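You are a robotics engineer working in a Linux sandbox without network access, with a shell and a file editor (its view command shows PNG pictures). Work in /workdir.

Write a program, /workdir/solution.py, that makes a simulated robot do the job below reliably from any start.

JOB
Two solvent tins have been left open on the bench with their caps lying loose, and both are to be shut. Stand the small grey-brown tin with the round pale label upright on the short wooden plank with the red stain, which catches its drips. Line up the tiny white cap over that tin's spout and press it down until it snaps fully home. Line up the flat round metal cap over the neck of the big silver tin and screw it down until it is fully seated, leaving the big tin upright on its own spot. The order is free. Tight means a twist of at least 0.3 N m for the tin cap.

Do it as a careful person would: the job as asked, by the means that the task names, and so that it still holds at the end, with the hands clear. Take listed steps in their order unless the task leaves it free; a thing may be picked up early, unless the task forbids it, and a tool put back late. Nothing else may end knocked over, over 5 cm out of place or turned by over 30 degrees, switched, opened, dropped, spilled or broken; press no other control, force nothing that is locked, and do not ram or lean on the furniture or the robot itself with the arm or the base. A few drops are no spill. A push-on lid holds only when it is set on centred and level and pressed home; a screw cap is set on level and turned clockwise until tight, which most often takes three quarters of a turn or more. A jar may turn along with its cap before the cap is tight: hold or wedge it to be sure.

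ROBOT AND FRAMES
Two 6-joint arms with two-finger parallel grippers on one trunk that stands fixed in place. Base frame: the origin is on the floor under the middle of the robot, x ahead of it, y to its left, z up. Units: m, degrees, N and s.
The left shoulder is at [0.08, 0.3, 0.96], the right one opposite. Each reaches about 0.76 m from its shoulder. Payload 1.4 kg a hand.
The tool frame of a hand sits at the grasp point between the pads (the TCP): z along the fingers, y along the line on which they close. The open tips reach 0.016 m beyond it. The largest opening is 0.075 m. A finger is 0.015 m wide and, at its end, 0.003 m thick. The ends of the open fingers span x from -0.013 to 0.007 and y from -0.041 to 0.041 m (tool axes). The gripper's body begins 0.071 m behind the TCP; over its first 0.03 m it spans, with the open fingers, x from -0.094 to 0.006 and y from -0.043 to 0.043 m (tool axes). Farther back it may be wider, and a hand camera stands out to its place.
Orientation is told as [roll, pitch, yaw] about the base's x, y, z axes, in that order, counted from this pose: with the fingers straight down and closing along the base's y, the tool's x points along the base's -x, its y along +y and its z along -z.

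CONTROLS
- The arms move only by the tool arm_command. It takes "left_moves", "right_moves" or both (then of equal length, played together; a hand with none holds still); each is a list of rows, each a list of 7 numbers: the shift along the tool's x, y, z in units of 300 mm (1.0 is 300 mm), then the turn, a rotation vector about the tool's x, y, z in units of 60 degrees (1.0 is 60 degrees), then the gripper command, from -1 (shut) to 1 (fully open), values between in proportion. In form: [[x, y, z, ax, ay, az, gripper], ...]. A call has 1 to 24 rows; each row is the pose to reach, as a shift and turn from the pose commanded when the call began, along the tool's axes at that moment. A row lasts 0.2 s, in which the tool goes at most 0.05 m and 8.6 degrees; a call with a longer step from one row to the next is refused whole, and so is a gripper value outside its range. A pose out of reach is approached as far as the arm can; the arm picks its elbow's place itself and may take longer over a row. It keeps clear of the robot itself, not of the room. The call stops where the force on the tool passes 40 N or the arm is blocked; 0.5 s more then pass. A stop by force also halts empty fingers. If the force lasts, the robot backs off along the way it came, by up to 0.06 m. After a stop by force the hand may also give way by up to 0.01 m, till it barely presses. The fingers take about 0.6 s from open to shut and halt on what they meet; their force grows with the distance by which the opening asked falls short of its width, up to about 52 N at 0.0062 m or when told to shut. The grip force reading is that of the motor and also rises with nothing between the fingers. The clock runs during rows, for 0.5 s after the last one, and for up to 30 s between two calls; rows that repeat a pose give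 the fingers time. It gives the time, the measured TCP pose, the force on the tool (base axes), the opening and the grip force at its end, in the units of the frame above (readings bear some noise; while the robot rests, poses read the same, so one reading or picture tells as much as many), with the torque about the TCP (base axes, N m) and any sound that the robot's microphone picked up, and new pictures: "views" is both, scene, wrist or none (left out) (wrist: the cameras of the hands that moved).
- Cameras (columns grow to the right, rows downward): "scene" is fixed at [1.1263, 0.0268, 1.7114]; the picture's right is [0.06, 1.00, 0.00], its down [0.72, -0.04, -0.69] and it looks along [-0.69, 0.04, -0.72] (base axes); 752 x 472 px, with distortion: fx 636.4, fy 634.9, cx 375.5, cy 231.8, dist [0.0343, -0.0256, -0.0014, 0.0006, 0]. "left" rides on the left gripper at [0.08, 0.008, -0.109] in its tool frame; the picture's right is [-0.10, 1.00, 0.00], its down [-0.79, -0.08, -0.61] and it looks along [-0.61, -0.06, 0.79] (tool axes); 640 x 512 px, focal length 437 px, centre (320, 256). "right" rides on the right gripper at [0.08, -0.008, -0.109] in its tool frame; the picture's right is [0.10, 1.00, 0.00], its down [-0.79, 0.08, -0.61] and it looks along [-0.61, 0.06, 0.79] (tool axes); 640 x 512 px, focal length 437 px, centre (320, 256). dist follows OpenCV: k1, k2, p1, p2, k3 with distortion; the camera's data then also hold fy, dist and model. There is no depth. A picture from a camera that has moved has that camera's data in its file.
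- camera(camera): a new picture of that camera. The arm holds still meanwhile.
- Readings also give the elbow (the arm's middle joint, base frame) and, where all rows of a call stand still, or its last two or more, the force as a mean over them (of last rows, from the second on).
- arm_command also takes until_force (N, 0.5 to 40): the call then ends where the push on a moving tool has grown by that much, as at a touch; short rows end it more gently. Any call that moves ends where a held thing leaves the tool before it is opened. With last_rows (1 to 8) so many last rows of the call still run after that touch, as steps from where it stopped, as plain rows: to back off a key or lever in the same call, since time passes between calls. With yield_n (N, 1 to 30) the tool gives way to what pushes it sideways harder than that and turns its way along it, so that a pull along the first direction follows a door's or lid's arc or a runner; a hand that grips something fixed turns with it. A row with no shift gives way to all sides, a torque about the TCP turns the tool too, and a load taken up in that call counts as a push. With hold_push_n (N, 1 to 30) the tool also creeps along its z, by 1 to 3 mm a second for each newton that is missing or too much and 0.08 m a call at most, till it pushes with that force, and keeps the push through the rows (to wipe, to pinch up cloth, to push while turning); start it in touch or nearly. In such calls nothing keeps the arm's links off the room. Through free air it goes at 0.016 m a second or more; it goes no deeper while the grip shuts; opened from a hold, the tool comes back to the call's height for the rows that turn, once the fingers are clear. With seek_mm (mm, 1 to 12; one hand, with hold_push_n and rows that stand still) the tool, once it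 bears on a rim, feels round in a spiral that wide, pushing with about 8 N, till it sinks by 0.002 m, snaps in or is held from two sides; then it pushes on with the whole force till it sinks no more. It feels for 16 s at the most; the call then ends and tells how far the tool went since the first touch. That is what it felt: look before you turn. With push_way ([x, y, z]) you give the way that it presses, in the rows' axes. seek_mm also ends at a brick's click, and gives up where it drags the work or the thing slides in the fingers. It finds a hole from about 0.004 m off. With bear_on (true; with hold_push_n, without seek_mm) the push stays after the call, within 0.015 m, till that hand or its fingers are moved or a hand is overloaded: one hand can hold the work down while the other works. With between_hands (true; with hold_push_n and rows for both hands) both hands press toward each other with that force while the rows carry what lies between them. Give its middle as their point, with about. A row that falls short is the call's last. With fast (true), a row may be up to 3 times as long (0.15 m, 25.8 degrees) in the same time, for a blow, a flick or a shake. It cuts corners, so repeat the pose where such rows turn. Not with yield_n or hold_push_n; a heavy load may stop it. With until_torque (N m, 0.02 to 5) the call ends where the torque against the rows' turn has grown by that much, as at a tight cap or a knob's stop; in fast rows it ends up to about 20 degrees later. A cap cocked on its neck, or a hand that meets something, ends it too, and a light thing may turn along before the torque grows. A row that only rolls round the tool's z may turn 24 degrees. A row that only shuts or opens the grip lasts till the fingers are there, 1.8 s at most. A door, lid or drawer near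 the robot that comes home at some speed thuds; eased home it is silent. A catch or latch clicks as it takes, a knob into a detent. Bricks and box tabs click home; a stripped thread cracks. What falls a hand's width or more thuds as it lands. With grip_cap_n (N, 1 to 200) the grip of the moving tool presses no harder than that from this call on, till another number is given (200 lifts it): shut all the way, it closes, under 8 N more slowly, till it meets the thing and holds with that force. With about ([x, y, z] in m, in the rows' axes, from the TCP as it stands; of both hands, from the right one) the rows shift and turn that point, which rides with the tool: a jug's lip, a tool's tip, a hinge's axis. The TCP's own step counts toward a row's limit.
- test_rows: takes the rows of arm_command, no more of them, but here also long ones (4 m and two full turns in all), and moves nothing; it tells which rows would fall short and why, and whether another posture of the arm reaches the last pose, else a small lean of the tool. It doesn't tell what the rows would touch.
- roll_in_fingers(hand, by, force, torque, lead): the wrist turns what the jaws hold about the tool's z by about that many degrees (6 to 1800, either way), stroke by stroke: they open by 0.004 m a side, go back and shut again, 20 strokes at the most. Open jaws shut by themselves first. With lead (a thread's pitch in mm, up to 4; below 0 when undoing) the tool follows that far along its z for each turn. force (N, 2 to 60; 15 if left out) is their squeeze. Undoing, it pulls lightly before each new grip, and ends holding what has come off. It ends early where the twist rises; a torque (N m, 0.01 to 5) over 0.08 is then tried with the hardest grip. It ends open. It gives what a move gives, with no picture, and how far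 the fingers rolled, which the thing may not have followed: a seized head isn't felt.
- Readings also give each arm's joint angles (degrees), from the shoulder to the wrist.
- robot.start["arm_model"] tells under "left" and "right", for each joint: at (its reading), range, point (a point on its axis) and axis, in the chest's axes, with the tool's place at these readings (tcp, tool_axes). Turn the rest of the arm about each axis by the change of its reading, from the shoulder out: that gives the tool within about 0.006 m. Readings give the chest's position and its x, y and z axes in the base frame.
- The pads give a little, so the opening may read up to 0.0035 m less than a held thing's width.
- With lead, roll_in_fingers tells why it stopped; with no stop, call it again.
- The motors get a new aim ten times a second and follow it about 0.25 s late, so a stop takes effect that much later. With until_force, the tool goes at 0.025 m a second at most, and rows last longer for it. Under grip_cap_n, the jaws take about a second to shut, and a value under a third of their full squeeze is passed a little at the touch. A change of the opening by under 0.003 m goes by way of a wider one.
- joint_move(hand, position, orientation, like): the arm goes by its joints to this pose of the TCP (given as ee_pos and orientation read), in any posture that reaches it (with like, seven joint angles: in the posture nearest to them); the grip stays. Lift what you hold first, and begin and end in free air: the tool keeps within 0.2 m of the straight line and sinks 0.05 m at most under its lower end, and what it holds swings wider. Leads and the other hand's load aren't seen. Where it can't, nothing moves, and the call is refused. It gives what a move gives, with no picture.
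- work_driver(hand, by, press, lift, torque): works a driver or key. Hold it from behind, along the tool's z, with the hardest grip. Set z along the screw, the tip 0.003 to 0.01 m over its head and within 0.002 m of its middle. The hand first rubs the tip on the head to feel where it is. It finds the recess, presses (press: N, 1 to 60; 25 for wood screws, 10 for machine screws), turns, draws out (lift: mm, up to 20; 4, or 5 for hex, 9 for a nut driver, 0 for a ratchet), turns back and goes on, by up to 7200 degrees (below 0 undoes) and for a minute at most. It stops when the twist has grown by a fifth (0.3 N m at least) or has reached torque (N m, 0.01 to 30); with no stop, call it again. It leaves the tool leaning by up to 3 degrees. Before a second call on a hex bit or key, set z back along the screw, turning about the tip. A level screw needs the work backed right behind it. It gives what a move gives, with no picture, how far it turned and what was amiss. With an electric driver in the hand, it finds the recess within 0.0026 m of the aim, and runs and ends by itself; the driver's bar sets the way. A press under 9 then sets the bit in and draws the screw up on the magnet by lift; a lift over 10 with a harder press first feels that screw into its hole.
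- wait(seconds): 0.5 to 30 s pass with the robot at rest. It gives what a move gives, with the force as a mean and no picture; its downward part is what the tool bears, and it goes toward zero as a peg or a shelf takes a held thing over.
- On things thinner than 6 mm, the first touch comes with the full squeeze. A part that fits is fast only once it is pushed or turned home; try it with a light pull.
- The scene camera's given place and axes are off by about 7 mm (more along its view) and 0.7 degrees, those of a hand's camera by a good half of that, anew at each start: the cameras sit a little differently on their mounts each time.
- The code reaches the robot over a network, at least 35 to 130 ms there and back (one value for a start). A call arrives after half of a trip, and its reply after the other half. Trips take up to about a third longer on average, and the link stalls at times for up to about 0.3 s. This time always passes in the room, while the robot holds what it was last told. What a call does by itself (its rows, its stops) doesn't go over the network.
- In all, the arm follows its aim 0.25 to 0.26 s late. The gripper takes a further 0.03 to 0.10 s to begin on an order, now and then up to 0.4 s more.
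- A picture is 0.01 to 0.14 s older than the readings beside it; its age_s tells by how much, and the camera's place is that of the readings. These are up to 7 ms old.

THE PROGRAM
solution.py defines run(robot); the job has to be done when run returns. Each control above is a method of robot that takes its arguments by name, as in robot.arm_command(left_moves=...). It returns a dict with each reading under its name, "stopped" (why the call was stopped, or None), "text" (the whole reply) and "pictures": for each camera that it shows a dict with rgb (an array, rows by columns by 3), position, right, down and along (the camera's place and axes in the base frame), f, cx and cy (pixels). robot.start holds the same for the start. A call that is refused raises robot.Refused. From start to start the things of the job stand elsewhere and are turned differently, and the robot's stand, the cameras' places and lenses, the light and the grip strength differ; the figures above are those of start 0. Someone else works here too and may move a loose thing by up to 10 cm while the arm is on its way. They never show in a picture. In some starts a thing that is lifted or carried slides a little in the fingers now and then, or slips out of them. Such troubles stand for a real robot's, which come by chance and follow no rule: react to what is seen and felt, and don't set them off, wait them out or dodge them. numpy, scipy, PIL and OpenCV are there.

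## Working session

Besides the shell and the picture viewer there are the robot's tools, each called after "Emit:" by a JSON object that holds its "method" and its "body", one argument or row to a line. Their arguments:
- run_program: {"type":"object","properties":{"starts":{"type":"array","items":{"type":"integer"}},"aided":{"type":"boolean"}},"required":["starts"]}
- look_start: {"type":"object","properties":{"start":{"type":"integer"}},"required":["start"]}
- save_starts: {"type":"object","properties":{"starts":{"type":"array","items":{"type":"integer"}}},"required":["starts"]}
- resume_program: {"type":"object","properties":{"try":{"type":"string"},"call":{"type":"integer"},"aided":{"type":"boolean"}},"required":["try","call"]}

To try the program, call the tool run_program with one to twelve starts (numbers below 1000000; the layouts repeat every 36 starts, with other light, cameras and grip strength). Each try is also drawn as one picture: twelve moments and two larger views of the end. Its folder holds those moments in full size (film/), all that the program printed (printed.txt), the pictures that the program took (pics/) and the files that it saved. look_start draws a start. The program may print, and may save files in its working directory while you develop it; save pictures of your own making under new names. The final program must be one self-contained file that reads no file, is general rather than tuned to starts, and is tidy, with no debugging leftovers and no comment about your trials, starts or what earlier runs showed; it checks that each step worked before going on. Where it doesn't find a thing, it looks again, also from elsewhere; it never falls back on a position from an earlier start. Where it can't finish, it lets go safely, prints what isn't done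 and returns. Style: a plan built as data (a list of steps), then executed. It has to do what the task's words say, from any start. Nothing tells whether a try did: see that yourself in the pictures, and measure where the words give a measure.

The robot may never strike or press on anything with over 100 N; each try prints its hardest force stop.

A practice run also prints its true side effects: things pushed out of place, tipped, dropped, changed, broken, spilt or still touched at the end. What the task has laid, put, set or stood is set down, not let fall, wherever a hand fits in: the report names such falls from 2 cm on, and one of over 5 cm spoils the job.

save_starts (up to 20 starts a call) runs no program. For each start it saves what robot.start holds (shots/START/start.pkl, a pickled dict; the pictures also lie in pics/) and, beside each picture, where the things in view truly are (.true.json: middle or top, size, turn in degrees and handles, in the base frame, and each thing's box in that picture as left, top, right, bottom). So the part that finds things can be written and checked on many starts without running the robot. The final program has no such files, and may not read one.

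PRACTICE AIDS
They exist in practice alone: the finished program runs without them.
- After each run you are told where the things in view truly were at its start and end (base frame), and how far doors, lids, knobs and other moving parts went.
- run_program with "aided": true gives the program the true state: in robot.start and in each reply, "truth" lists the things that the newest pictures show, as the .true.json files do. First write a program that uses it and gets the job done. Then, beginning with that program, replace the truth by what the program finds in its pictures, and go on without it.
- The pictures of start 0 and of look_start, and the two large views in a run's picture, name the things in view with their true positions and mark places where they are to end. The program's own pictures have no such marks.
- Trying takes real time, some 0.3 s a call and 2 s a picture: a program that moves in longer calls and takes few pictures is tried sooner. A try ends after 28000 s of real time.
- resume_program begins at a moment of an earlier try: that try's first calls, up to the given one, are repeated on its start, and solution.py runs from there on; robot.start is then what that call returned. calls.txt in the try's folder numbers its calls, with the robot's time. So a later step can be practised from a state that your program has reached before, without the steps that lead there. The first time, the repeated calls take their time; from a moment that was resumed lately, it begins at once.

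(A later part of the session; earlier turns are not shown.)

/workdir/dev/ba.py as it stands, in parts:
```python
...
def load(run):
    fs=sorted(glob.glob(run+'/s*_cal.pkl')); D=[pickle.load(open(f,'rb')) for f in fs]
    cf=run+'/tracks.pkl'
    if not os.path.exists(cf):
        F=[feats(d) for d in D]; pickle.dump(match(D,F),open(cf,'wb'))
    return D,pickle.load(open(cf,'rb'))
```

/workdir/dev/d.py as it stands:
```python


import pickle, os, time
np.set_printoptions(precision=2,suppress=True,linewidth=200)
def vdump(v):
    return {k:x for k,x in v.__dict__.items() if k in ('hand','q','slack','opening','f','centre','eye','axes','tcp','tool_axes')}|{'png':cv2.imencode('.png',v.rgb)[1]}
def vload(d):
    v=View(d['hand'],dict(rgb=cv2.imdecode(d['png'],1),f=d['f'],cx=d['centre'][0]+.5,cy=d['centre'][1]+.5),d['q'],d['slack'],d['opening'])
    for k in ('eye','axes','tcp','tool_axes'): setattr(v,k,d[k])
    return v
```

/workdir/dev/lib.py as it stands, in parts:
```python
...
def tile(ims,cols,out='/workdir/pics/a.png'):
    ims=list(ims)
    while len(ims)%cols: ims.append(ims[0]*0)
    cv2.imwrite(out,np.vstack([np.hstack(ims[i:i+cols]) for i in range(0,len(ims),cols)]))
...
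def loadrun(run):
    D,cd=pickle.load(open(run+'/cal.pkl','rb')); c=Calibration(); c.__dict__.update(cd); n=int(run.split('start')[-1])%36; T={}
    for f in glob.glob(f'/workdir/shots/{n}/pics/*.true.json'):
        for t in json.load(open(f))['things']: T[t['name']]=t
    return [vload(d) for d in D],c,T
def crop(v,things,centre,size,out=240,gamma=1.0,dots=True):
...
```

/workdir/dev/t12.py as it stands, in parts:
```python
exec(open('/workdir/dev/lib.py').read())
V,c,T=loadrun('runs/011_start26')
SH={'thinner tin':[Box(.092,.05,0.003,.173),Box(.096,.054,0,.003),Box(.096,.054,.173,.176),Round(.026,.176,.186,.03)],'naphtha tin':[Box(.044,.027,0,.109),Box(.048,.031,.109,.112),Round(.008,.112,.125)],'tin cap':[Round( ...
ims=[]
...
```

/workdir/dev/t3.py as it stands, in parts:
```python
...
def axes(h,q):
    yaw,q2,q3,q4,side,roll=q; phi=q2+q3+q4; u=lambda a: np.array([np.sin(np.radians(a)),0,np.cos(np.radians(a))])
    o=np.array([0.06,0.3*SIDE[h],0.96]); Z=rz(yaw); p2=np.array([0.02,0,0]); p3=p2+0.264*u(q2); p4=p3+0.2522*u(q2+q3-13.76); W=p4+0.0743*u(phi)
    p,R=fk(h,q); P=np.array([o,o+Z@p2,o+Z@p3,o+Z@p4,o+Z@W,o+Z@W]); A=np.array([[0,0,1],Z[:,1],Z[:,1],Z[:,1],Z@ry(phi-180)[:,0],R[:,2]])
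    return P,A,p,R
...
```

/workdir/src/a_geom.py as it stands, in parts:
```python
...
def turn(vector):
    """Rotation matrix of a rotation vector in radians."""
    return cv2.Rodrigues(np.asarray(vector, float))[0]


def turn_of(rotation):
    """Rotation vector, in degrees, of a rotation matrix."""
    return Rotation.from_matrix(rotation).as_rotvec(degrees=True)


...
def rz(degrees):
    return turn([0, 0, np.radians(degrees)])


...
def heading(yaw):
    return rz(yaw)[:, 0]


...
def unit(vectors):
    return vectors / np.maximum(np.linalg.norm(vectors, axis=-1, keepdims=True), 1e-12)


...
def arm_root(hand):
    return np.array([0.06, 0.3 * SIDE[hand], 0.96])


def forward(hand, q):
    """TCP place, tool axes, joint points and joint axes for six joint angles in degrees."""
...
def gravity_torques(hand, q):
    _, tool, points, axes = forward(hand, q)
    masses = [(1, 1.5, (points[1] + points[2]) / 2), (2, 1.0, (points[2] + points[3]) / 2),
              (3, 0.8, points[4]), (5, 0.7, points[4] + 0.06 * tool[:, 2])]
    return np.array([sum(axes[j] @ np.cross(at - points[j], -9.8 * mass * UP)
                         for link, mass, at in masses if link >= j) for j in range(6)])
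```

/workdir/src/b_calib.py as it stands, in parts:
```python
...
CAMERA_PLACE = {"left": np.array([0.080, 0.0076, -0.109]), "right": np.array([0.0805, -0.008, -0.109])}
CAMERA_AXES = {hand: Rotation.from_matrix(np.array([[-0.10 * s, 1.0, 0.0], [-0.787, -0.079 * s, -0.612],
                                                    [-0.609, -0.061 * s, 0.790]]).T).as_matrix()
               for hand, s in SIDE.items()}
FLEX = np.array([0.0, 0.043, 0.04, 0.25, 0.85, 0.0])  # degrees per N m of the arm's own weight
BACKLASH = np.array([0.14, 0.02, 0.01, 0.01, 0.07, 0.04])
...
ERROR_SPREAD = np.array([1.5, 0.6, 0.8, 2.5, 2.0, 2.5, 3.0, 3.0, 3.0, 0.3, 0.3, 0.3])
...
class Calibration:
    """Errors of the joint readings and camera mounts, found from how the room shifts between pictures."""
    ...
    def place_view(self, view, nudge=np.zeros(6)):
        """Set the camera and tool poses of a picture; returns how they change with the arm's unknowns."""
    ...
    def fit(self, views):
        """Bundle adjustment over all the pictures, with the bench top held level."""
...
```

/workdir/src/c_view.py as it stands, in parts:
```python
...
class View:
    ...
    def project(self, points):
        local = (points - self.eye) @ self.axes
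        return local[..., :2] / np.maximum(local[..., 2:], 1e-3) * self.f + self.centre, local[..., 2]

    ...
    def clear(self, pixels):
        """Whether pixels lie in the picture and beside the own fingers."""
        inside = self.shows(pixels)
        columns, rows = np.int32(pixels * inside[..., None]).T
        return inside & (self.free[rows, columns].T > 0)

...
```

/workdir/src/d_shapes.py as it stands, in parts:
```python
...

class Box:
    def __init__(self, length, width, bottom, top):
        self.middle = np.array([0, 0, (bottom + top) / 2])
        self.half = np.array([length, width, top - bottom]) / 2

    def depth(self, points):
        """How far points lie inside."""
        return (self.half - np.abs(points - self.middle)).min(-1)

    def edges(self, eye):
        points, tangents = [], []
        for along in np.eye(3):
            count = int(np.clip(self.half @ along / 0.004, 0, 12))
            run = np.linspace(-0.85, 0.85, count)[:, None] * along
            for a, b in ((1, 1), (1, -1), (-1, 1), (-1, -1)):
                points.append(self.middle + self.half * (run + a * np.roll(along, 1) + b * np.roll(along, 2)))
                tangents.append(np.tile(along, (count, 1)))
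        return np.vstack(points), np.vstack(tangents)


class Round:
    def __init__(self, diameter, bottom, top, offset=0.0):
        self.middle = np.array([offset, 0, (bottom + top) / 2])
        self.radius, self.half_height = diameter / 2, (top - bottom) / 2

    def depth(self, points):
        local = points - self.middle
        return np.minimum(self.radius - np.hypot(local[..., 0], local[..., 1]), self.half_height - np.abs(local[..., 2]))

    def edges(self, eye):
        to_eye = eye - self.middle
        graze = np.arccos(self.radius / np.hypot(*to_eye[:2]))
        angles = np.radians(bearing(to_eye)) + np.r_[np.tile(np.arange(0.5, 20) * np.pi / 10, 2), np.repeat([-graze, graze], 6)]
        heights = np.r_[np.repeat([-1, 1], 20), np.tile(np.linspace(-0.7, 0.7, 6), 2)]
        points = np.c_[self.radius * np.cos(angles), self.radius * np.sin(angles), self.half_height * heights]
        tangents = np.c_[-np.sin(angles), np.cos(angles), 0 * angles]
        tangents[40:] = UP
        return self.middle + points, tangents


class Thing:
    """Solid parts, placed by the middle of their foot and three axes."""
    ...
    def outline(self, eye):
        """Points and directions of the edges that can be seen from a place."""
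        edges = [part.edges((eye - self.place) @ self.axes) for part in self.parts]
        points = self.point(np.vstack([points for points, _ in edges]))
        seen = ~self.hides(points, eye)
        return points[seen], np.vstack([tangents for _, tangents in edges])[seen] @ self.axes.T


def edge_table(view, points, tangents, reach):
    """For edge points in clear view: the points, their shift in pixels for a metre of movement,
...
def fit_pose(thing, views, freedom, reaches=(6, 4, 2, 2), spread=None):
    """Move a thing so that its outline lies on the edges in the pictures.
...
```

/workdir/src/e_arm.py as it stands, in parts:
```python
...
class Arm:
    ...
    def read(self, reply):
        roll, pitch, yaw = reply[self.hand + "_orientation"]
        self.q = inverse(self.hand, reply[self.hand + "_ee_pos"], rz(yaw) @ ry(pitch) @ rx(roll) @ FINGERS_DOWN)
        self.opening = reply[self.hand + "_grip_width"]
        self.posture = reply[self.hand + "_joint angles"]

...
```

View /workdir/pics/a.png

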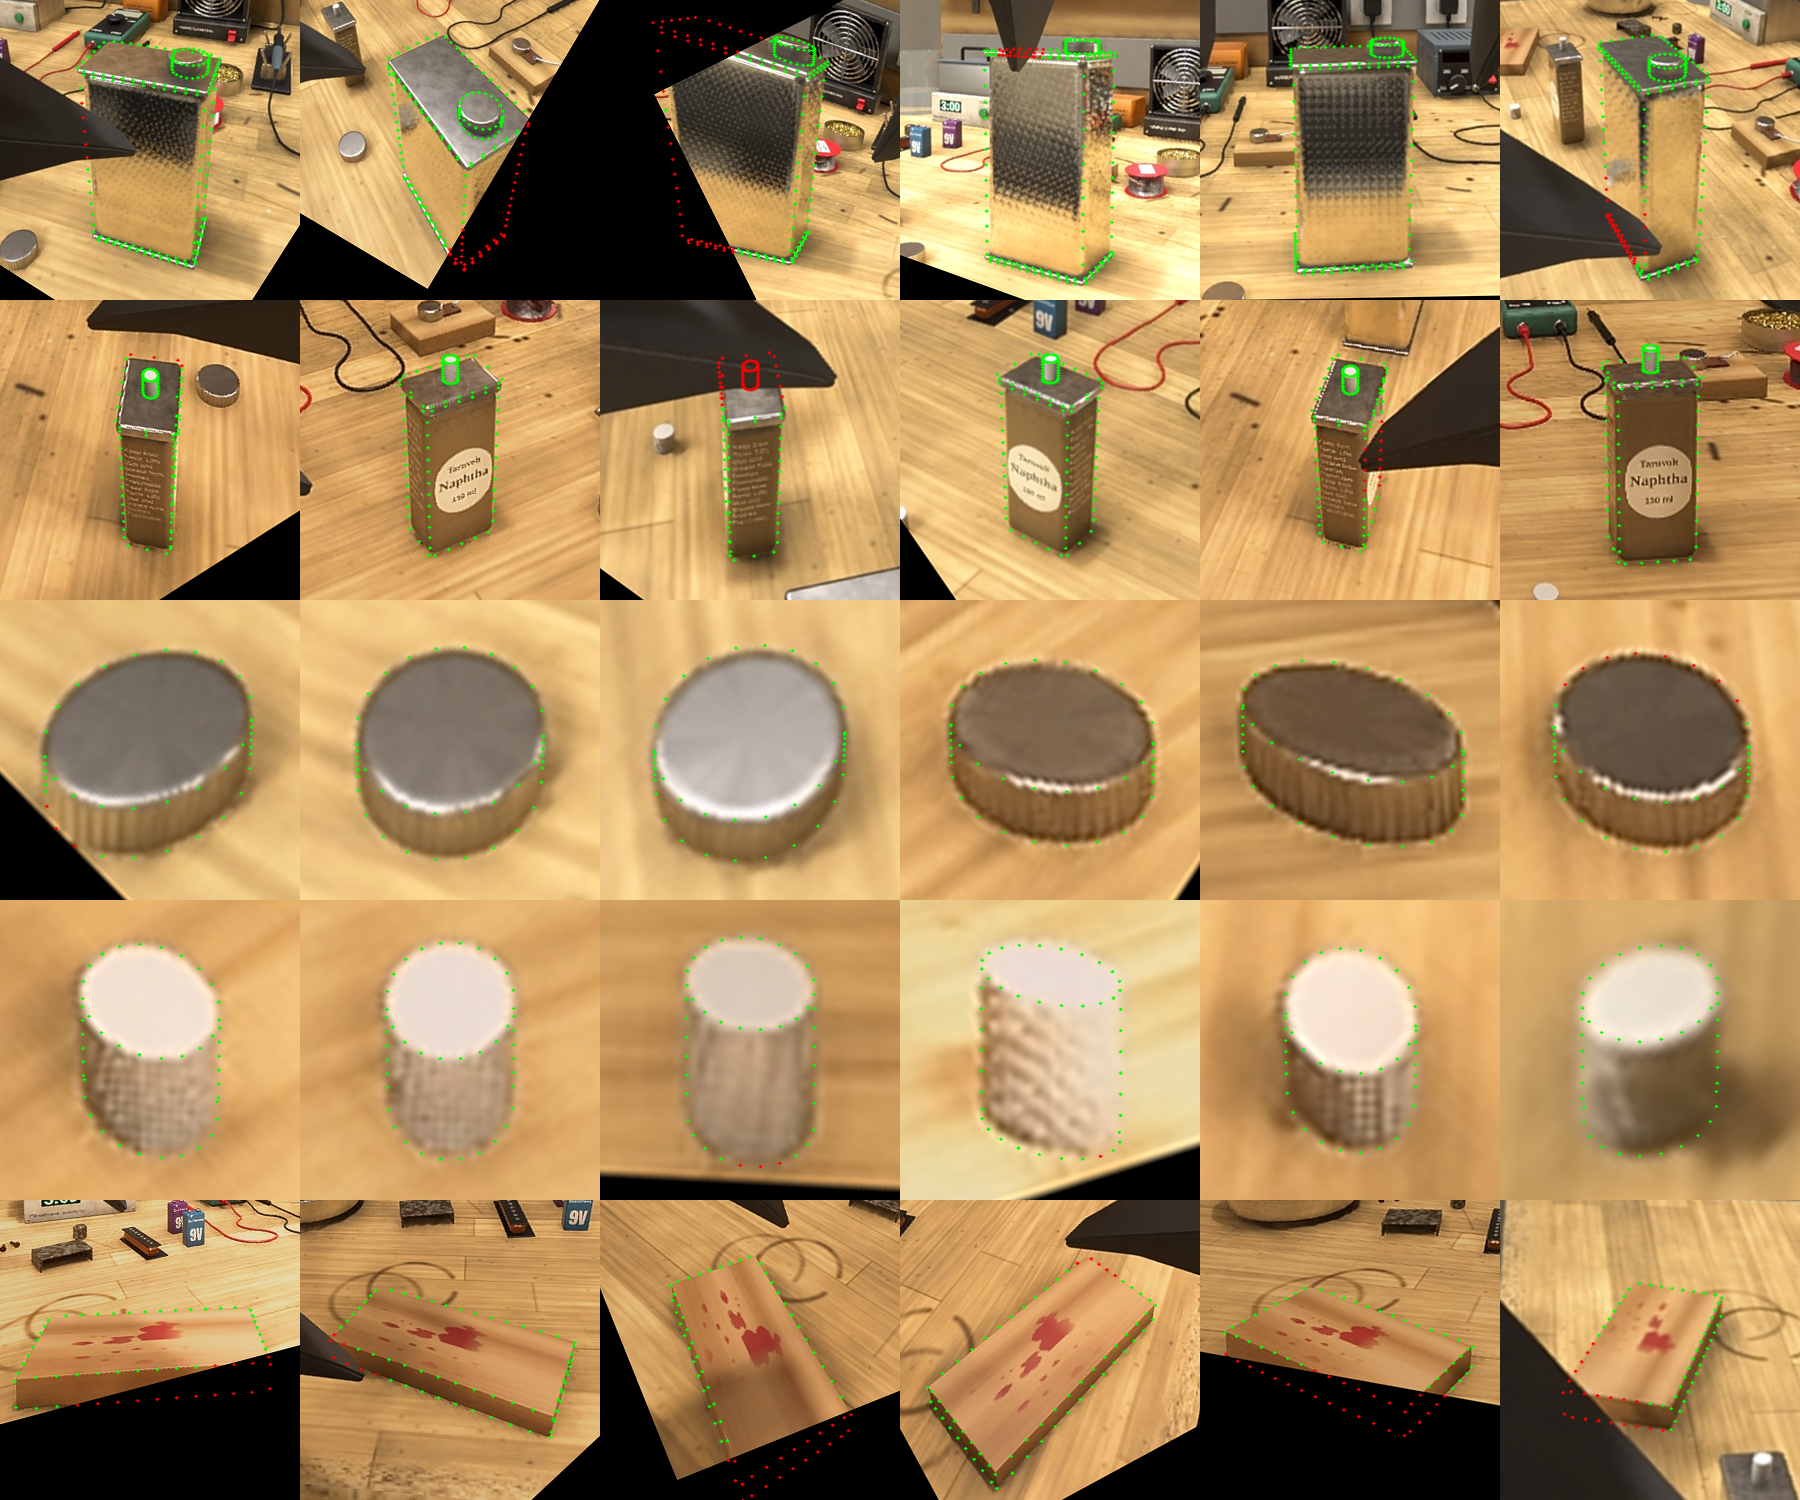

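```bash
cd /workdir; python3 - <<'E'
s=open('src/d_shapes.py').read()
a=s.index('class Box'); b=s.index('class Round')
s=s[:a]+'''class Box:
    def __init__(self, length, width, bottom, top):
        self.middle = np.array([0, 0, (bottom + top) / 2])
        self.half = np.array([length, width, top - bottom]) / 2
        samples = [(np.roll([run, a, b], axis), np.eye(3)[axis]) for axis in range(3) for a in (-1, 1) for b in (-1, 1)
                   for run in np.linspace(-0.85, 0.85, min(int(self.half[axis] / 0.004), 12))]
        self.points = self.middle + self.half * np.array([point for point, _ in samples])
        self.tangents = np.array([tangent for _, tangent in samples])

    def depth(self, points):
        """How far points lie inside."""
        return (self.half - np.abs(points - self.middle)).min(-1)

    def edges(self, eye):
        return self.points, self.tangents


'''+s[b:]
open('src/d_shapes.py','w').write(s)
E
cat > dev/t13.py <<'E'
exec(open('/workdir/dev/lib.py').read())
def big(p): return [Box(p[0],p[1],p[2],p[3]),Box(p[4],p[5],0,p[2]),Box(p[4],p[5],p[3],p[6]),Round(p[7],p[6],p[8],p[9])]
def small(p): return [Box(p[0],p[1],0,p[2]),Box(p[3],p[4],p[2],p[5]),Round(p[6],p[5],p[7])]
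M={'thinner tin':(big,[.089,.047,.003,.172,.095,.053,.176,.023,.186,.03]),'naphtha tin':(small,[.042,.025,.109,.047,.03,.112,.008,.125]),'tin cap':(lambda p:[Round(p[0],0,p[1])],[.031,.012]),'spout cap':(lambda p:[Round(p[0],0,p[1])],[.013,.016])}
for r in (26,12,41,200):
    V,c,T=loadrun(f'runs/011_start{r}'); z=None
    for n in list(M)[::-1]:
        f,p=M[n]; p=np.array(p); t=T[n]; th=Thing(n,f(p),[*t['centre'][:2],c.bench],rz(t['yaw'])); mid=th.place+[0,0,t['size'][2]/2]
        S=sorted(V,key=lambda v:np.linalg.norm(v.eye-mid)+(not v.clear(v.project(mid)[0][None])[0]))[:10]
        fr=np.eye(6)[[0,1,2] if 'cap' in n else [0,1,2,5]]*[1,1,1,1,1,10]
        def sc(p):
            th.parts=f(p); a=np.concatenate([edge_table(v,*th.outline(v.eye),0)[2].ravel() for v in S]); return np.mean(a/(a+30))
        for it in range(2):
            th=fit_pose(th,S,fr,(12,8,5,3,2,2) if it==0 else (2,2))
            for i in range(len(p)):
                d=np.arange(-5,6)*(.0005 if it==0 else .0002); p[i]+=d[np.argmax([sc(p+x*np.eye(len(p))[i]) if p[i]+x>.001 else 0 for x in d])]
            sc(p)
        print(r,n,(th.place-[*t['centre'][:2],c.bench])*1000,p*1000,flush=True)
E
time python3 dev/t13.py | sort -k2,3 -s
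```

```text
26 naphtha tin [ 5.43 -0.74  0.66] [ 41.5  26.5 109.1  43.5  27.5 112.    7.3 125.2]
12 naphtha tin [ 1.22  1.24 -0.47] [ 42.5  24.6 111.6  46.2  27.5 111.6   5.4 124.2]
41 naphtha tin [-12.02   1.77  -1.41] [ 43.2  24.5 108.5  44.5  27.2 112.    7.8 125. ]
200 naphtha tin [ 4.11  3.69 -1.32] [ 43.6  24.  108.6  44.7  27.1 112.    6.6 124.6]
26 spout cap [ 4.62 -0.78  1.15] [13.2 16.2]
12 spout cap [ 3.39 -1.05  0.05] [13.  16.6]
41 spout cap [-1.84 -4.86 -1.48] [12.7 17.6]
200 spout cap [ 2.37  3.06 -0.32] [13.  15.8]
26 thinner tin [ 6.23 -1.19  0.4 ] [ 89.9  47.5   1.6 174.5  96.   51.8 176.1  21.  185.4  27.6]
12 thinner tin [ 8.7   3.93 -3.23] [ 88.8  45.5   6.5 174.9  96.   49.5 176.5  24.  184.8  29.6]
41 thinner tin [-11.86   2.34  -0.38] [ 88.8  47.2   2.3 172.6  94.6  53.  175.3  21.1 186.1  26.5]
200 thinner tin [ 7.    3.56 -2.39] [ 88.6  47.4   3.5 174.7  94.   50.5 176.5  22.1 185.7  26.7]
26 tin cap [ 4.68 -1.21  1.21] [31.3 11.1]
12 tin cap [ 7.33  1.35 -1.84] [32.  14.1]
41 tin cap [-12.19   1.67  -0.35] [31.2 11.1]
200 tin cap [ 4.31  2.95 -0.61] [31.2 11.1]
real	1m6.404s
user	0m42.429s
sys	0m14.712s
```

```bash
cd /workdir; cat > dev/t14.py <<'E'
exec(open('/workdir/dev/lib.py').read())
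SH={'spout cap':[Round(.013,0,.016)],'tin cap':[Round(.031,0,.0115)],'naphtha tin':[Box(.043,.025,0,.109),Box(.046,.029,.109,.112),Round(.0075,.112,.125)],'thinner tin':[Box(.089,.047,0.003,.174),Box(.095,.052,0,.003),Box(.095,.052,.173,.176),Round(.022,.176,.186,.027)]}
V,c,T=loadrun(sys.argv[1]); ims=[]; off=np.zeros(3)
for n,parts in SH.items():
    t=T[n]; p0=np.array([*t['centre'][:2],c.bench]); fr=np.eye(6)[[0,1,2] if 'cap' in n else [0,1,2,5]]*[1,1,1,1,1,10]
    th=max((fit_pose(Thing(n,parts,p0+off+d,rz(t['yaw'])),V,fr,(8,5,3,2,2)) for d in ([[x,y,0] for x in(-.008,0,.008) for y in (-.005,.005)] if n=='spout cap' else [0])),key=lambda t:t.support); off=th.place-p0
    print(n,off*1000,th.support)
    mid=th.place+[0,0,t['size'][2]-.008]; ims+=[crop(v,[th],mid,.03 if n=='spout cap' else .06 if n!='thinner tin' else .12,100) for v in V]
tile([i if i is not None else np.zeros((100,100,3),np.uint8) for i in ims],18)
E
time python3 dev/t14.py runs/011_start12
```

```text
spout cap [ 3.44 -1.13  0.12] 0.2053041597405091
tin cap [ 6.03  1.33 -0.92] 0.1444200429715689
naphtha tin [ 9.21  2.96 -2.01] 0.22438758030543224
thinner tin [19.07  6.13 -3.07] 0.44855836451251535
real	0m10.160s
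user	0m2.365s
sys	0m7.264s
```

View /workdir/pics/a.png

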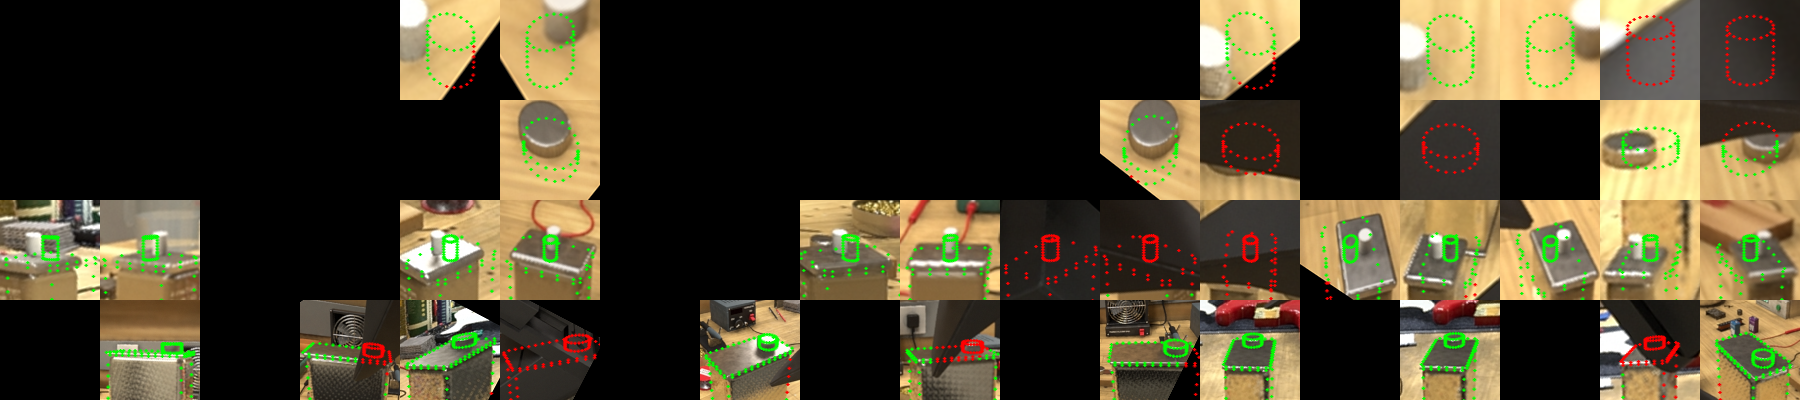

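```bash
cd /workdir; cat > src/d_things.py <<'E'


# ---------------------------------------------------------------- the things of the job

# Each tin's own x runs along its broad side; the big tin's neck lies toward +x.
BIG_TOP, NECK_TOP, NECK_OFFSET, NECK_WIDTH = 0.176, 0.186, 0.027, 0.022
SMALL_TOP, SPOUT_TOP, SPOUT_WIDTH = 0.112, 0.125, 0.0075
PLANK_TOP = 0.02
THINGS = {thing.name: thing for thing in [
    Thing("big tin", [Box(0.095, 0.052, BIG_TOP - 0.003, BIG_TOP), Box(0.089, 0.047, 0.003, BIG_TOP - 0.002),
                      Box(0.095, 0.052, 0, 0.003), Round(NECK_WIDTH, BIG_TOP, NECK_TOP, NECK_OFFSET)]),
    Thing("small tin", [Box(0.046, 0.029, SMALL_TOP - 0.003, SMALL_TOP), Box(0.043, 0.025, 0, SMALL_TOP - 0.003),
                        Round(SPOUT_WIDTH, SMALL_TOP, SPOUT_TOP)]),
    Thing("plank", [Box(0.16, 0.07, 0, PLANK_TOP)]),
    Thing("metal cap", [Round(0.031, 0, 0.0115)]),
    Thing("white cap", [Round(0.013, 0, 0.016)])]}
SLIDE = np.eye(6)[[0, 1, 2]]
SLIDE_AND_SPIN = np.vstack([SLIDE, [0, 0, 0, 0, 0, 10]])
CELL = 0.0015


def edge_plan(views, height, region):
    """Seen from above, the directions of the edges that all pictures agree on at one height."""
    (x0, x1), (y0, y1) = region
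    size = int((x1 - x0) / CELL), int((y1 - y0) / CELL)
    total, count = np.zeros(size[::-1] + (2,), np.float32), np.ones(size[::-1], np.float32)
    for view in views:
        lens = np.array([[view.f, 0, view.centre[0]], [0, view.f, view.centre[1]], [0, 0, 1]])
        warp = lens @ view.axes.T @ np.c_[[CELL, 0, 0], [0, CELL, 0], [x0, y0, height] - view.eye]
        if view.eye[2] < height + 0.04:
            continue
        plan = cv2.warpPerspective(cv2.GaussianBlur(view.rgb, (0, 0), 0.7), warp, size, flags=cv2.WARP_INVERSE_MAP | cv2.INTER_LINEAR)
        seen = cv2.erode(cv2.warpPerspective(view.free, warp, size, flags=cv2.WARP_INVERSE_MAP), np.ones((5, 5)))
        seen *= np.add.outer(warp[2, 1] * np.arange(size[1]), warp[2, 0] * np.arange(size[0])) + warp[2, 2] > 0.05
        dx, dy = (cv2.Scharr(plan, cv2.CV_32F, k, 1 - k, scale=1 / 32) for k in (1, 0))
        xx, yy, xy = (cv2.transform(product, np.ones((1, 3))) for product in (dx * dx, dy * dy, dx * dy))
        total += cv2.merge([xx - yy, 2 * xy]) * (seen / (xx + yy + 8 ** 2))[..., None]
        count += seen
    return total / count[..., None]


def top_stencil(part, yaw):
    """The edge directions of a part's top face, as a kernel to slide over an edge plan."""
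    if isinstance(part, Round):
        angles = np.linspace(0, 2 * np.pi, 120, endpoint=False)
        points = part.radius * np.c_[np.cos(angles), np.sin(angles)]
    else:
        run, ones = np.linspace(-1, 1, 120), np.ones(120)
        points = np.vstack([np.c_[ones, run], np.c_[-ones, run], np.c_[run, ones], np.c_[run, -ones]]) * part.half[:2]
        points, angles = points @ rz(yaw)[:2, :2].T, np.radians(yaw + np.repeat([0, 90], 240))
    half = int(np.abs(points).max() / CELL) + 3
    stencil = np.zeros((2 * half + 1, 2 * half + 1, 2), np.float32)
    columns, rows = np.int32(np.round(points / CELL) + half).T
    np.add.at(stencil, (rows, columns), np.c_[np.cos(2 * angles), np.sin(2 * angles)] / len(points))
    return cv2.GaussianBlur(stencil, (0, 0), 0.6)


def candidates(thing, views, foot, region, count):
    """The places where the top face of a thing standing at the height `foot` matches best."""
    part = thing.parts[0]
    plan = cv2.split(edge_plan(views, foot + part.middle[2] + (part.half_height if isinstance(part, Round) else part.half[2]), region))
    best, best_yaw = np.full(plan[0].shape, -1, np.float32), np.zeros(plan[0].shape)
    for yaw in [0] if isinstance(part, Round) else np.arange(0, 180, 180 / int(part.half[0] / 0.002 + 10)):
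        score = sum(cv2.filter2D(layer, -1, kernel, borderType=cv2.BORDER_CONSTANT)
                    for layer, kernel in zip(plan, cv2.split(top_stencil(part, yaw))))
        best_yaw[score > best] = yaw
        best = np.maximum(best, score)
    found = []
    for _ in range(count):
        _, score, _, (column, row) = cv2.minMaxLoc(best)
        found.append(thing.at([region[0][0] + column * CELL, region[1][0] + row * CELL, foot], rz(best_yaw[row, column])))
        found[-1].score = score
        cv2.circle(best, (column, row), 8, -1, -1)
    return found
E
cat > dev/t15.py <<'E'
exec(open('/workdir/dev/lib.py').read())
NM={'big tin':'thinner tin','small tin':'naphtha tin','plank':'finish test plank','metal cap':'tin cap','white cap':'spout cap'}
for run in sorted(glob.glob('runs/*/cal.pkl')):
    V,c,T=loadrun(run[:-8]); out=run[5:-8]+' '; t0=time.time()
    for n,th in THINGS.items():
        C=candidates(th,V,c.bench+.0005,((.36,.88),(-.5,.58)),8); d=[np.linalg.norm(x.place[:2]-T[NM[n]]['centre'][:2]) for x in C]; k=[i for i in range(8) if d[i]<.028][:1]
        out+=f"| {n[:5]} "+(f"#{k[0]} {C[k[0]].score:.2f}/{C[1 if k[0]==0 else 0].score:.2f} {np.round((C[k[0]].place[:2]-T[NM[n]]['centre'][:2])*1000)}" if k else 'none')
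    print(out,round(time.time()-t0),flush=True)
E
export MALLOC_TRIM_THRESHOLD_=2000000000 MALLOC_MMAP_THRESHOLD_=2000000000; echo 'export MALLOC_TRIM_THRESHOLD_=2000000000 MALLOC_MMAP_THRESHOLD_=2000000000 OMP_NUM_THREADS=1' > env.sh; time python3 dev/t15.py
```

```text
010_start0 | big t #0 0.36/0.21 [ -1. -16.]| small #0 0.27/0.16 [  3. -13.]| plank #0 0.32/0.27 [  6. -15.]| metal #0 0.63/0.23 [  2. -13.]| white #0 0.65/0.20 [  6. -14.] 19Traceback (most recent call last):
  File "/workdir/dev/t15.py", line 6, in <module>
    C=candidates(th,V,c.bench+.0005,((.36,.88),(-.5,.58)),8); d=[np.linalg.norm(x.place[:2]-T[NM[n]]['centre'][:2]) for x in C]; k=[i for i in range(8) if d[i]<.028][:1]
                                                                                            ~^^^^^^^
KeyError: 'spout cap'

real	0m35.087s
user	0m25.780s
sys	0m3.995s
```

```bash
cd /workdir; . env.sh; python3 - <<'E'
s=open('dev/lib.py').read()
s=s.replace("    return [vload(d) for d in D],c,T","""    OFF={'thinner tin':[0,0],'tin cap':[-.06,.1],'naphtha tin':[-.02,.2],'spout cap':[-.07,.27]}
    for k in OFF:
        if k in T: b=np.array(T[k]['centre'][:2])-OFF[k]
    for k in OFF: T.setdefault(k,dict(centre=[*(b+OFF[k]),.9],yaw=-90))
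    return [vload(d) for d in D],c,T""")
s+="NM={'big tin':'thinner tin','small tin':'naphtha tin','plank':'finish test plank','metal cap':'tin cap','white cap':'spout cap'}\n"
open('dev/lib.py','w').write(s)
E
cat > dev/t16.py <<'E'
exec(open('/workdir/dev/lib.py').read())
import cProfile,pstats
V,c,T=loadrun('runs/010_start0')
cProfile.run("[candidates(THINGS[n],V,c.bench+.0005,((.36,.88),(-.5,.58)),8) for n in ('plank','white cap')]",'/tmp/p'); pstats.Stats('/tmp/p').sort_stats('tottime').print_stats(9)
E
python3 dev/t16.py | tail -14 | cut -c1-120; top -bn1 | head -12
```

```text
   List reduced from 72 to 9 due to restriction <9>

   ncalls  tottime  percall  cumtime  percall filename:lineno(function)
      102    5.009    0.049    5.009    0.049 {filter2D}
        2    0.437    0.218    1.111    0.556 /workdir/src/d_things.py:22(edge_plan)
       72    0.277    0.004    0.277    0.004 {warpPerspective}
      108    0.130    0.001    0.130    0.001 {transform}
       72    0.109    0.002    0.109    0.002 {Scharr}
       87    0.084    0.001    0.084    0.001 {GaussianBlur}
        2    0.056    0.028    6.286    3.143 /workdir/src/d_things.py:58(candidates)
       36    0.042    0.001    0.042    0.001 {method 'outer' of 'numpy.ufunc' objects}
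       51    0.033    0.001    5.044    0.099 {built-in method builtins.sum}


top - 20:11:41 up  1:12,  0 users,  load average: 0.60, 0.60, 0.55
Tasks: 73 total, 1 running, 72 sleep, 0 d-sleep, 0 stopped, 0 zombie
%Cpu(s):  2.1 us,  4.3 sy,  0.0 ni, 87.2 id,  2.1 wa,  0.0 hi,  0.0 si,  4.3 st 
MiB Mem :   3991.7 total,   3526.8 free,    343.6 used,    340.0 buff/cache     
MiB Swap:      0.0 total,      0.0 free,      0.0 used.   3648.1 avail Mem 

  PID USER      PR  NI    VIRT    RES    SHR S  %CPU  %MEM     TIME+ COMMAND
    1 root      10 -10   67460  13068  10024 S   0.0   0.3   0:31.17 process_a+
    2 root      20   0       0      0      0 S   0.0   0.0   0:00.04 kthreadd
    3 root      20   0       0      0      0 S   0.0   0.0   0:00.00 pool_work+
    4 root       0 -20       0      0      0 I   0.0   0.0   0:00.00 kworker/R+
    5 root       0 -20       0      0      0 I   0.0   0.0   0:00.00 kworker/R+
```

```bash
cd /workdir; . env.sh; python3 - <<'E'
s=open('src/d_things.py').read()
a=s.index('def top_stencil'); b=s.index('    found = []')
s=s[:a]+'''def top_outline(part, yaw):
    """The rim of a part's top face as pairs of an edge direction and the points that have it."""
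    if isinstance(part, Round):
        return [(angle, part.radius * np.array([heading(angle), -heading(angle)])) for angle in range(0, 180, 15)]
    rim = [[side * part.half * np.roll([1, run], k).tolist().__add__([0]) for side in (-1, 1) for run in np.linspace(-0.9, 0.9, 10)]
           for k in (0, 1)]
    return [(yaw + 90 * k, np.array(rim[k]) @ rz(yaw).T) for k in (0, 1)]


def candidates(thing, views, foot, region, count):
    """The places where the top face of a thing standing at the height `foot` matches best."""
    part, pad = thing.parts[0], 64
    plan = cv2.GaussianBlur(edge_plan(views, foot + part.top, region), (0, 0), 0.7)
    rows, columns = plan.shape[:2]
    plan = cv2.copyMakeBorder(plan, pad, pad, pad, pad, cv2.BORDER_CONSTANT)
    best, best_yaw = np.full((rows, columns), -1, np.float32), np.zeros((rows, columns))
    for yaw in [0] if isinstance(part, Round) else np.arange(0, 180, 180 / int(part.half[0] / 0.002 + 10)):
        outline, score = top_outline(part, yaw), np.zeros((rows, columns), np.float32)
        for angle, points in outline:
            layer = cv2.transform(plan, heading(2 * angle)[None, :2] / len(outline) / len(points))
            for column, row in np.int32(np.round(points[:, :2] / CELL)) + pad:
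                score += layer[row:row + rows, column:column + columns]
        best_yaw[score > best] = yaw
        best = np.maximum(best, score)
'''+s[b:]
s=s.replace('''    rim = [[side * part.half * np.roll([1, run], k).tolist().__add__([0]) for side in (-1, 1) for run in np.linspace(-0.9, 0.9, 10)]
           for k in (0, 1)]
    return [(yaw + 90 * k, np.array(rim[k]) @ rz(yaw).T) for k in (0, 1)]''','''    ends = np.array([[side, run, 0] for side in (-1, 1) for run in np.linspace(-0.9, 0.9, 10)])
    return [(yaw, ends * part.half @ rz(yaw).T), (yaw + 90, ends[:, [1, 0, 2]] * part.half @ rz(yaw).T)]''')
open('src/d_things.py','w').write(s)
s=open('src/d_shapes.py').read()
s=s.replace("        self.middle = np.array([0, 0, (bottom + top) / 2])","        self.top, self.middle = top, np.array([0, 0, (bottom + top) / 2])").replace("        self.middle = np.array([offset, 0,","        self.top, self.middle = top, np.array([offset, 0,")
open('src/d_shapes.py','w').write(s)
E
time python3 dev/t15.py
```

```text
010_start0 | big t #0 0.37/0.21 [ -1. -16.]| small #0 0.27/0.16 [  3. -13.]| plank #0 0.32/0.27 [  6. -15.]| metal #0 0.62/0.23 [  2. -13.]| white #0 0.63/0.20 [  6. -14.] 3
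011_start118 | big t #0 0.26/0.22 [-19. -14.]| small #1 0.16/0.22 [ -8. -16.]| plank #0 0.41/0.31 [  5. -23.]| metal #0 0.58/0.24 [-13. -23.]| white #0 0.70/0.21 [ -5. -22.] 3
011_start12 | big t #0 0.26/0.21 [15. 19.]| small #0 0.29/0.17 [15.  4.]| plank #0 0.43/0.36 [14.  4.]| metal #0 0.60/0.24 [17.  5.]| white #0 0.72/0.35 [16.  4.] 3
011_start159 | big t #0 0.32/0.22 [-9. -1.]| small #0 0.25/0.15 [-9.  5.]| plank #0 0.36/0.29 [-8.  2.]| metal #0 0.58/0.23 [-8.  1.]| white #0 0.66/0.23 [-7.  2.] 3
011_start200 | big t #0 0.30/0.27 [4. 1.]| small #0 0.31/0.17 [2. 7.]| plank #0 0.37/0.26 [1. 3.]| metal #0 0.60/0.25 [2. 3.]| white #0 0.68/0.22 [2. 2.] 3
011_start241 | big t #4 0.17/0.22 [ 2. 21.]| small #0 0.19/0.17 [ 3. 19.]| plank #0 0.39/0.28 [-6. 21.]| metal #0 0.59/0.26 [ 8. 23.]| white #0 0.65/0.21 [ 0. 21.] 3
011_start26 | big t #0 0.47/0.26 [ 6. -1.]| small #0 0.38/0.17 [ 3. -1.]| plank #0 0.42/0.32 [4. 0.]| metal #0 0.68/0.26 [ 5. -1.]| white #0 0.59/0.29 [ 6. -1.] 3
011_start282 | big t #7 0.15/0.22 [-6. 15.]| small #0 0.27/0.20 [-22. -12.]| plank #0 0.42/0.29 [-17.  -9.]| metal #0 0.59/0.28 [-23.  -8.]| white #0 0.69/0.21 [-19.  -7.] 3
011_start31 | big t #0 0.23/0.18 [-6.  8.]| small #0 0.21/0.16 [-6. -3.]| plank #0 0.40/0.34 [-5. -0.]| metal #0 0.61/0.26 [-5.  3.]| white #0 0.65/0.18 [-5.  2.] 4
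011_start41 | big t #0 0.34/0.22 [-14.   3.]| small #0 0.31/0.18 [-15.   4.]| plank #0 0.40/0.26 [-15.   1.]| metal #0 0.63/0.24 [-14.   1.]| white #0 0.66/0.28 [-13.   1.] 3
011_start77 | big t #0 0.35/0.23 [-12.   1.]| small #0 0.34/0.19 [-13.   2.]| plank #0 0.43/0.26 [-12.   1.]| metal #0 0.64/0.22 [-11.   1.]| white #0 0.64/0.27 [-12.   1.] 3
011_start9 | big t #0 0.28/0.22 [-9.  9.]| small #0 0.17/0.15 [-16.  13.]| plank #0 0.32/0.29 [-19.  10.]| metal #0 0.58/0.24 [-11.   9.]| white #0 0.65/0.25 [-13.  10.] 3
real	0m46.056s
user	0m39.723s
sys	0m3.417s
```

```bash
cd /workdir; . env.sh; cat > dev/t17.py <<'E'
exec(open('/workdir/dev/lib.py').read())
# free-ish camera poses, then regress models on them
import copy
JITTER=np.array([0.003]*3+[0.005]*3)
out={}
for run in ['011_start118','011_start241','011_start282','011_start9','011_start12','011_start26']:
    V,c,T=loadrun('runs/'+run); c=Calibration()
    for v in V: c.place_view(v)
    c.fit(V); out[run]=[(v.hand,v.q,v.slack,v.eye,v.axes) for v in V]
pickle.dump(out,open('/tmp/free.pkl','wb'))
E
python3 dev/t17.py; cat > dev/t18.py <<'E'
exec(open('/workdir/dev/lib.py').read())
from scipy.optimize import least_squares
D=pickle.load(open('/tmp/free.pkl','rb'))
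for run,V in D.items():
  for name,sp in (('base',[1e-4]*5),('root',[10,10,10,1e-4,1e-4]),('root+tilt',[10,10,10,1,1])):
    S=np.r_[np.tile(np.r_[ERROR_SPREAD,sp],2),.1,.1,.1,.1,.02]
    def res(u,raw=False):
        x=u*S; R=[]; G=rz(np.degrees(x[37]))
        for h,q,sl,eye,ax in V:
            e=x[:17] if h=='left' else x[17:34]
            p,A=forward(h,q+e[:6]+FLEX*gravity_torques(h,q)-BACKLASH*sl)[:2]; p=p+A@(CAMERA_PLACE[h]+e[6:9]/1000); A=A@turn(np.radians(e[9:12]))@CAMERA_AXES[h]
            W=turn(np.radians([e[15],e[16],0])); p=arm_root(h)+W@(p-arm_root(h))+e[12:15]/1000; A=W@A
            R.append(np.r_[(G@(eye-[.5,0,1])*(1+x[38])+[.5,0,1]+x[34:37]-p)/.0004,turn_of(G@ax@A.T)/.07])
        return np.array(R) if raw else np.r_[np.ravel(R),u]
    r=least_squares(res,np.zeros(39),max_nfev=6); x=r.x*S; R=res(r.x,True)
    print(run,name,'rms mm',round(R[:,:3].std()*.4,2),'deg',round(R[:,3:].std()*.07,3),'cost',round(r.cost),'j1',x[[0,17]],'root',x[12:17],x[29:34])
E
python3 dev/t18.py
```

```text
011_start118 base rms mm 0.55 deg 0.125 cost 157 j1 [-3.11 -3.16] root [-0. -0.  0. -0. -0.] [ 0.  0. -0. -0. -0.]
011_start118 root rms mm 0.45 deg 0.121 cost 133 j1 [-1.25 -1.46] root [-10.37  -3.02   2.04  -0.    -0.  ] [10.4   2.88 -2.08 -0.   -0.  ]
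011_start118 root+tilt rms mm 0.26 deg 0.044 cost 35 j1 [-1.32 -1.46] root [-11.2   -1.37   2.38  -0.11  -0.15] [11.22  1.23 -2.41 -0.18 -0.76]
011_start241 base rms mm 0.48 deg 0.14 cost 161 j1 [3.18 2.47] root [-0.  0. -0. -0. -0.] [-0. -0.  0. -0.  0.]
011_start241 root rms mm 0.45 deg 0.14 cost 155 j1 [1.49 0.85] root [ 9.22  1.23 -0.87 -0.   -0.  ] [-9.24 -1.12  0.89 -0.    0.  ]
011_start241 root+tilt rms mm 0.4 deg 0.062 cost 60 j1 [1.54 0.95] root [10.08  2.38 -1.96  0.09 -0.71] [-10.1   -2.28   1.98  -0.14   0.26]
011_start282 base rms mm 0.62 deg 0.146 cost 197 j1 [-1.23 -1.18] root [-0. -0.  0.  0. -0.] [ 0.  0. -0. -0. -0.]
011_start282 root rms mm 0.6 deg 0.145 cost 191 j1 [-0.54 -0.56] root [-4.02 -1.36  1.11  0.   -0.  ] [ 4.04  1.31 -1.16 -0.   -0.  ]
011_start282 root+tilt rms mm 0.38 deg 0.052 cost 49 j1 [-0.54 -0.42] root [-3.85  1.89  0.94  0.3  -0.81] [ 3.88 -1.94 -0.98 -0.27 -0.42]
011_start9 base rms mm 0.55 deg 0.093 cost 109 j1 [1.11 1.43] root [ 0. -0. -0.  0.  0.] [-0.  0.  0. -0. -0.]
011_start9 root rms mm 0.38 deg 0.092 cost 83 j1 [0.53 0.75] root [ 5.22 -1.79 -3.62  0.    0.  ] [-5.2   1.83  3.57 -0.   -0.  ]
011_start9 root+tilt rms mm 0.28 deg 0.052 cost 39 j1 [0.45 0.71] root [ 4.69 -0.75 -3.05  0.09  0.15] [-4.66  0.79  3.   -0.11 -0.49]
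011_start12 base rms mm 0.64 deg 0.076 cost 114 j1 [0.3  0.19] root [ 0.  0.  0. -0.  0.] [ 0. -0. -0. -0. -0.]
011_start12 root rms mm 0.63 deg 0.076 cost 113 j1 [0.1  0.02] root [ 0.45  0.38  0.95 -0.    0.  ] [-0.48 -0.38 -0.94 -0.   -0.  ]
011_start12 root+tilt rms mm 0.48 deg 0.059 cost 70 j1 [-0.   -0.05] root [-0.25  1.55  0.82 -0.08  0.09] [ 0.23 -1.56 -0.8  -0.47 -0.31]
011_start26 base rms mm 0.55 deg 0.101 cost 114 j1 [-0.42  0.29] root [-0. -0. -0. -0. -0.] [ 0.  0.  0.  0. -0.]
011_start26 root rms mm 0.52 deg 0.101 cost 110 j1 [-0.31  0.39] root [ 0.33 -0.24 -1.6  -0.   -0.  ] [-0.34  0.23  1.61  0.   -0.  ]
011_start26 root+tilt rms mm 0.5 deg 0.086 cost 89 j1 [-0.34  0.38] root [ 0.19  0.43 -1.43 -0.02 -0.15] [-0.19 -0.44  1.45  0.02 -0.32]
```

```bash
cd /workdir; . env.sh; cat > dev/t18.py <<'E'
exec(open('/workdir/dev/lib.py').read())
from scipy.optimize import least_squares
D=pickle.load(open('/tmp/free.pkl','rb'))
# linearised study
def lin(V):
    rows=[];y=[]
    for h,q,sl,eye,ax in V:
        rows.append((h,q,sl,eye,ax))
    return rows
groups={'len':3*[1.5],'flex':5*[.3],'back':6*[.05],'gain':6*[.005],'tilt':10*[.2]}
for name in ['none']+list(groups):
  out=[]
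  for run,V in D.items():
    ex=groups.get(name,[]); n=17+len(ex); S=np.r_[np.tile(np.r_[ERROR_SPREAD,6,6,6,.5,.5,ex],2),.1,.1,.1,.1,.02]
    def res(u,raw=False):
        x=u*S; R=[]; g=x[-5:]; G=rz(np.degrees(g[3]))
        for h,q,sl,eye,ax in V:
            e=x[:n] if h=='left' else x[n:2*n]; z=e[17:]
            qq=q+e[:6]+FLEX*(1+(np.r_[0,z] if name=='flex' else 0))*gravity_torques(h,q)-(BACKLASH+(z if name=='back' else 0))*sl+(z*(q-[0,0,70,70,0,0]) if name=='gain' else 0)
            p,A,pts,jx=forward(h,qq); p=p+A@(CAMERA_PLACE[h]+e[6:9]/1000); A=A@turn(np.radians(e[9:12]))@CAMERA_AXES[h]
            if name=='len': p=p+z/1000@unit(np.diff(pts,axis=0)[1:4])
            if name=='tilt':
                for j in range(1,6):
                    l=unit(pts[j+1]-pts[j]) if j<4 else jx[5] if j==4 else forward(h,qq)[1][:,0]
                    W=turn(np.radians(z[2*j-2]*l+z[2*j-1]*np.cross(l,jx[j]))); p=pts[j]+W@(p-pts[j]); A=W@A
            W=turn(np.radians([e[15],e[16],0])); p=arm_root(h)+W@(p-arm_root(h))+e[12:15]/1000; A=W@A
            R.append(np.r_[(G@(eye-[.5,0,1])*(1+g[4])+[.5,0,1]+g[:3]-p)/.0004,turn_of(G@ax@A.T)/.05])
        return np.array(R) if raw else np.r_[np.ravel(R),u]
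    r=least_squares(res,np.zeros(len(S)),max_nfev=4); out.append(round(r.cost))
    if name in('back','flex'): print((r.x*S)[17:n],(r.x*S)[n+17:2*n])
  print(name,out,flush=True)
E
time python3 dev/t18.py
```

```text
none [50, 82, 65, 54, 88, 128]
len [49, 77, 64, 52, 83, 125]
[-0.1   0.02 -0.01 -0.08 -0.  ] [-0.14 -0.    0.03  0.05 -0.  ]
[ 0.03 -0.12 -0.05  0.02 -0.  ] [-0.33  0.    0.09  0.26 -0.  ]
[-0.14 -0.01 -0.21 -0.08  0.  ] [-0.09  0.04  0.02  0.39 -0.  ]
[-0.02 -0.12 -0.02 -0.01  0.  ] [-0.13 -0.    0.08 -0.03  0.  ]
[-0.22 -0.01  0.16 -0.04 -0.  ] [ 0.01 -0.06 -0.   -0.03 -0.  ]
[ 0.01 -0.14  0.09 -0.6  -0.  ] [ 0.19  0.04 -0.07  0.01  0.  ]
flex [49, 78, 61, 54, 87, 119]
[ 0.   -0.    0.    0.   -0.01 -0.01] [ 0.03  0.01 -0.01  0.01 -0.   -0.01]
[-0.02 -0.01 -0.02 -0.02  0.01  0.01] [-0.03 -0.01 -0.03  0.01 -0.01 -0.03]
[ 0.03  0.01 -0.01  0.01 -0.01  0.03] [ 0.01  0.02 -0.01  0.01  0.01 -0.02]
[0.   0.02 0.02 0.01 0.   0.02] [-0.03 -0.   -0.01 -0.   -0.01  0.  ]
[0.03 0.01 0.01 0.01 0.   0.03] [-0.02 -0.02 -0.    0.01  0.    0.01]
[-0.06 -0.   -0.05 -0.01  0.01  0.02] [-0.08  0.02 -0.01 -0.01 -0.02  0.03]
back [46, 77, 59, 51, 84, 103]
gain [44, 73, 56, 44, 77, 114]
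tilt [41, 66, 52, 47, 79, 94]
real	3m17.268s
user	3m17.008s
sys	0m0.104s
```

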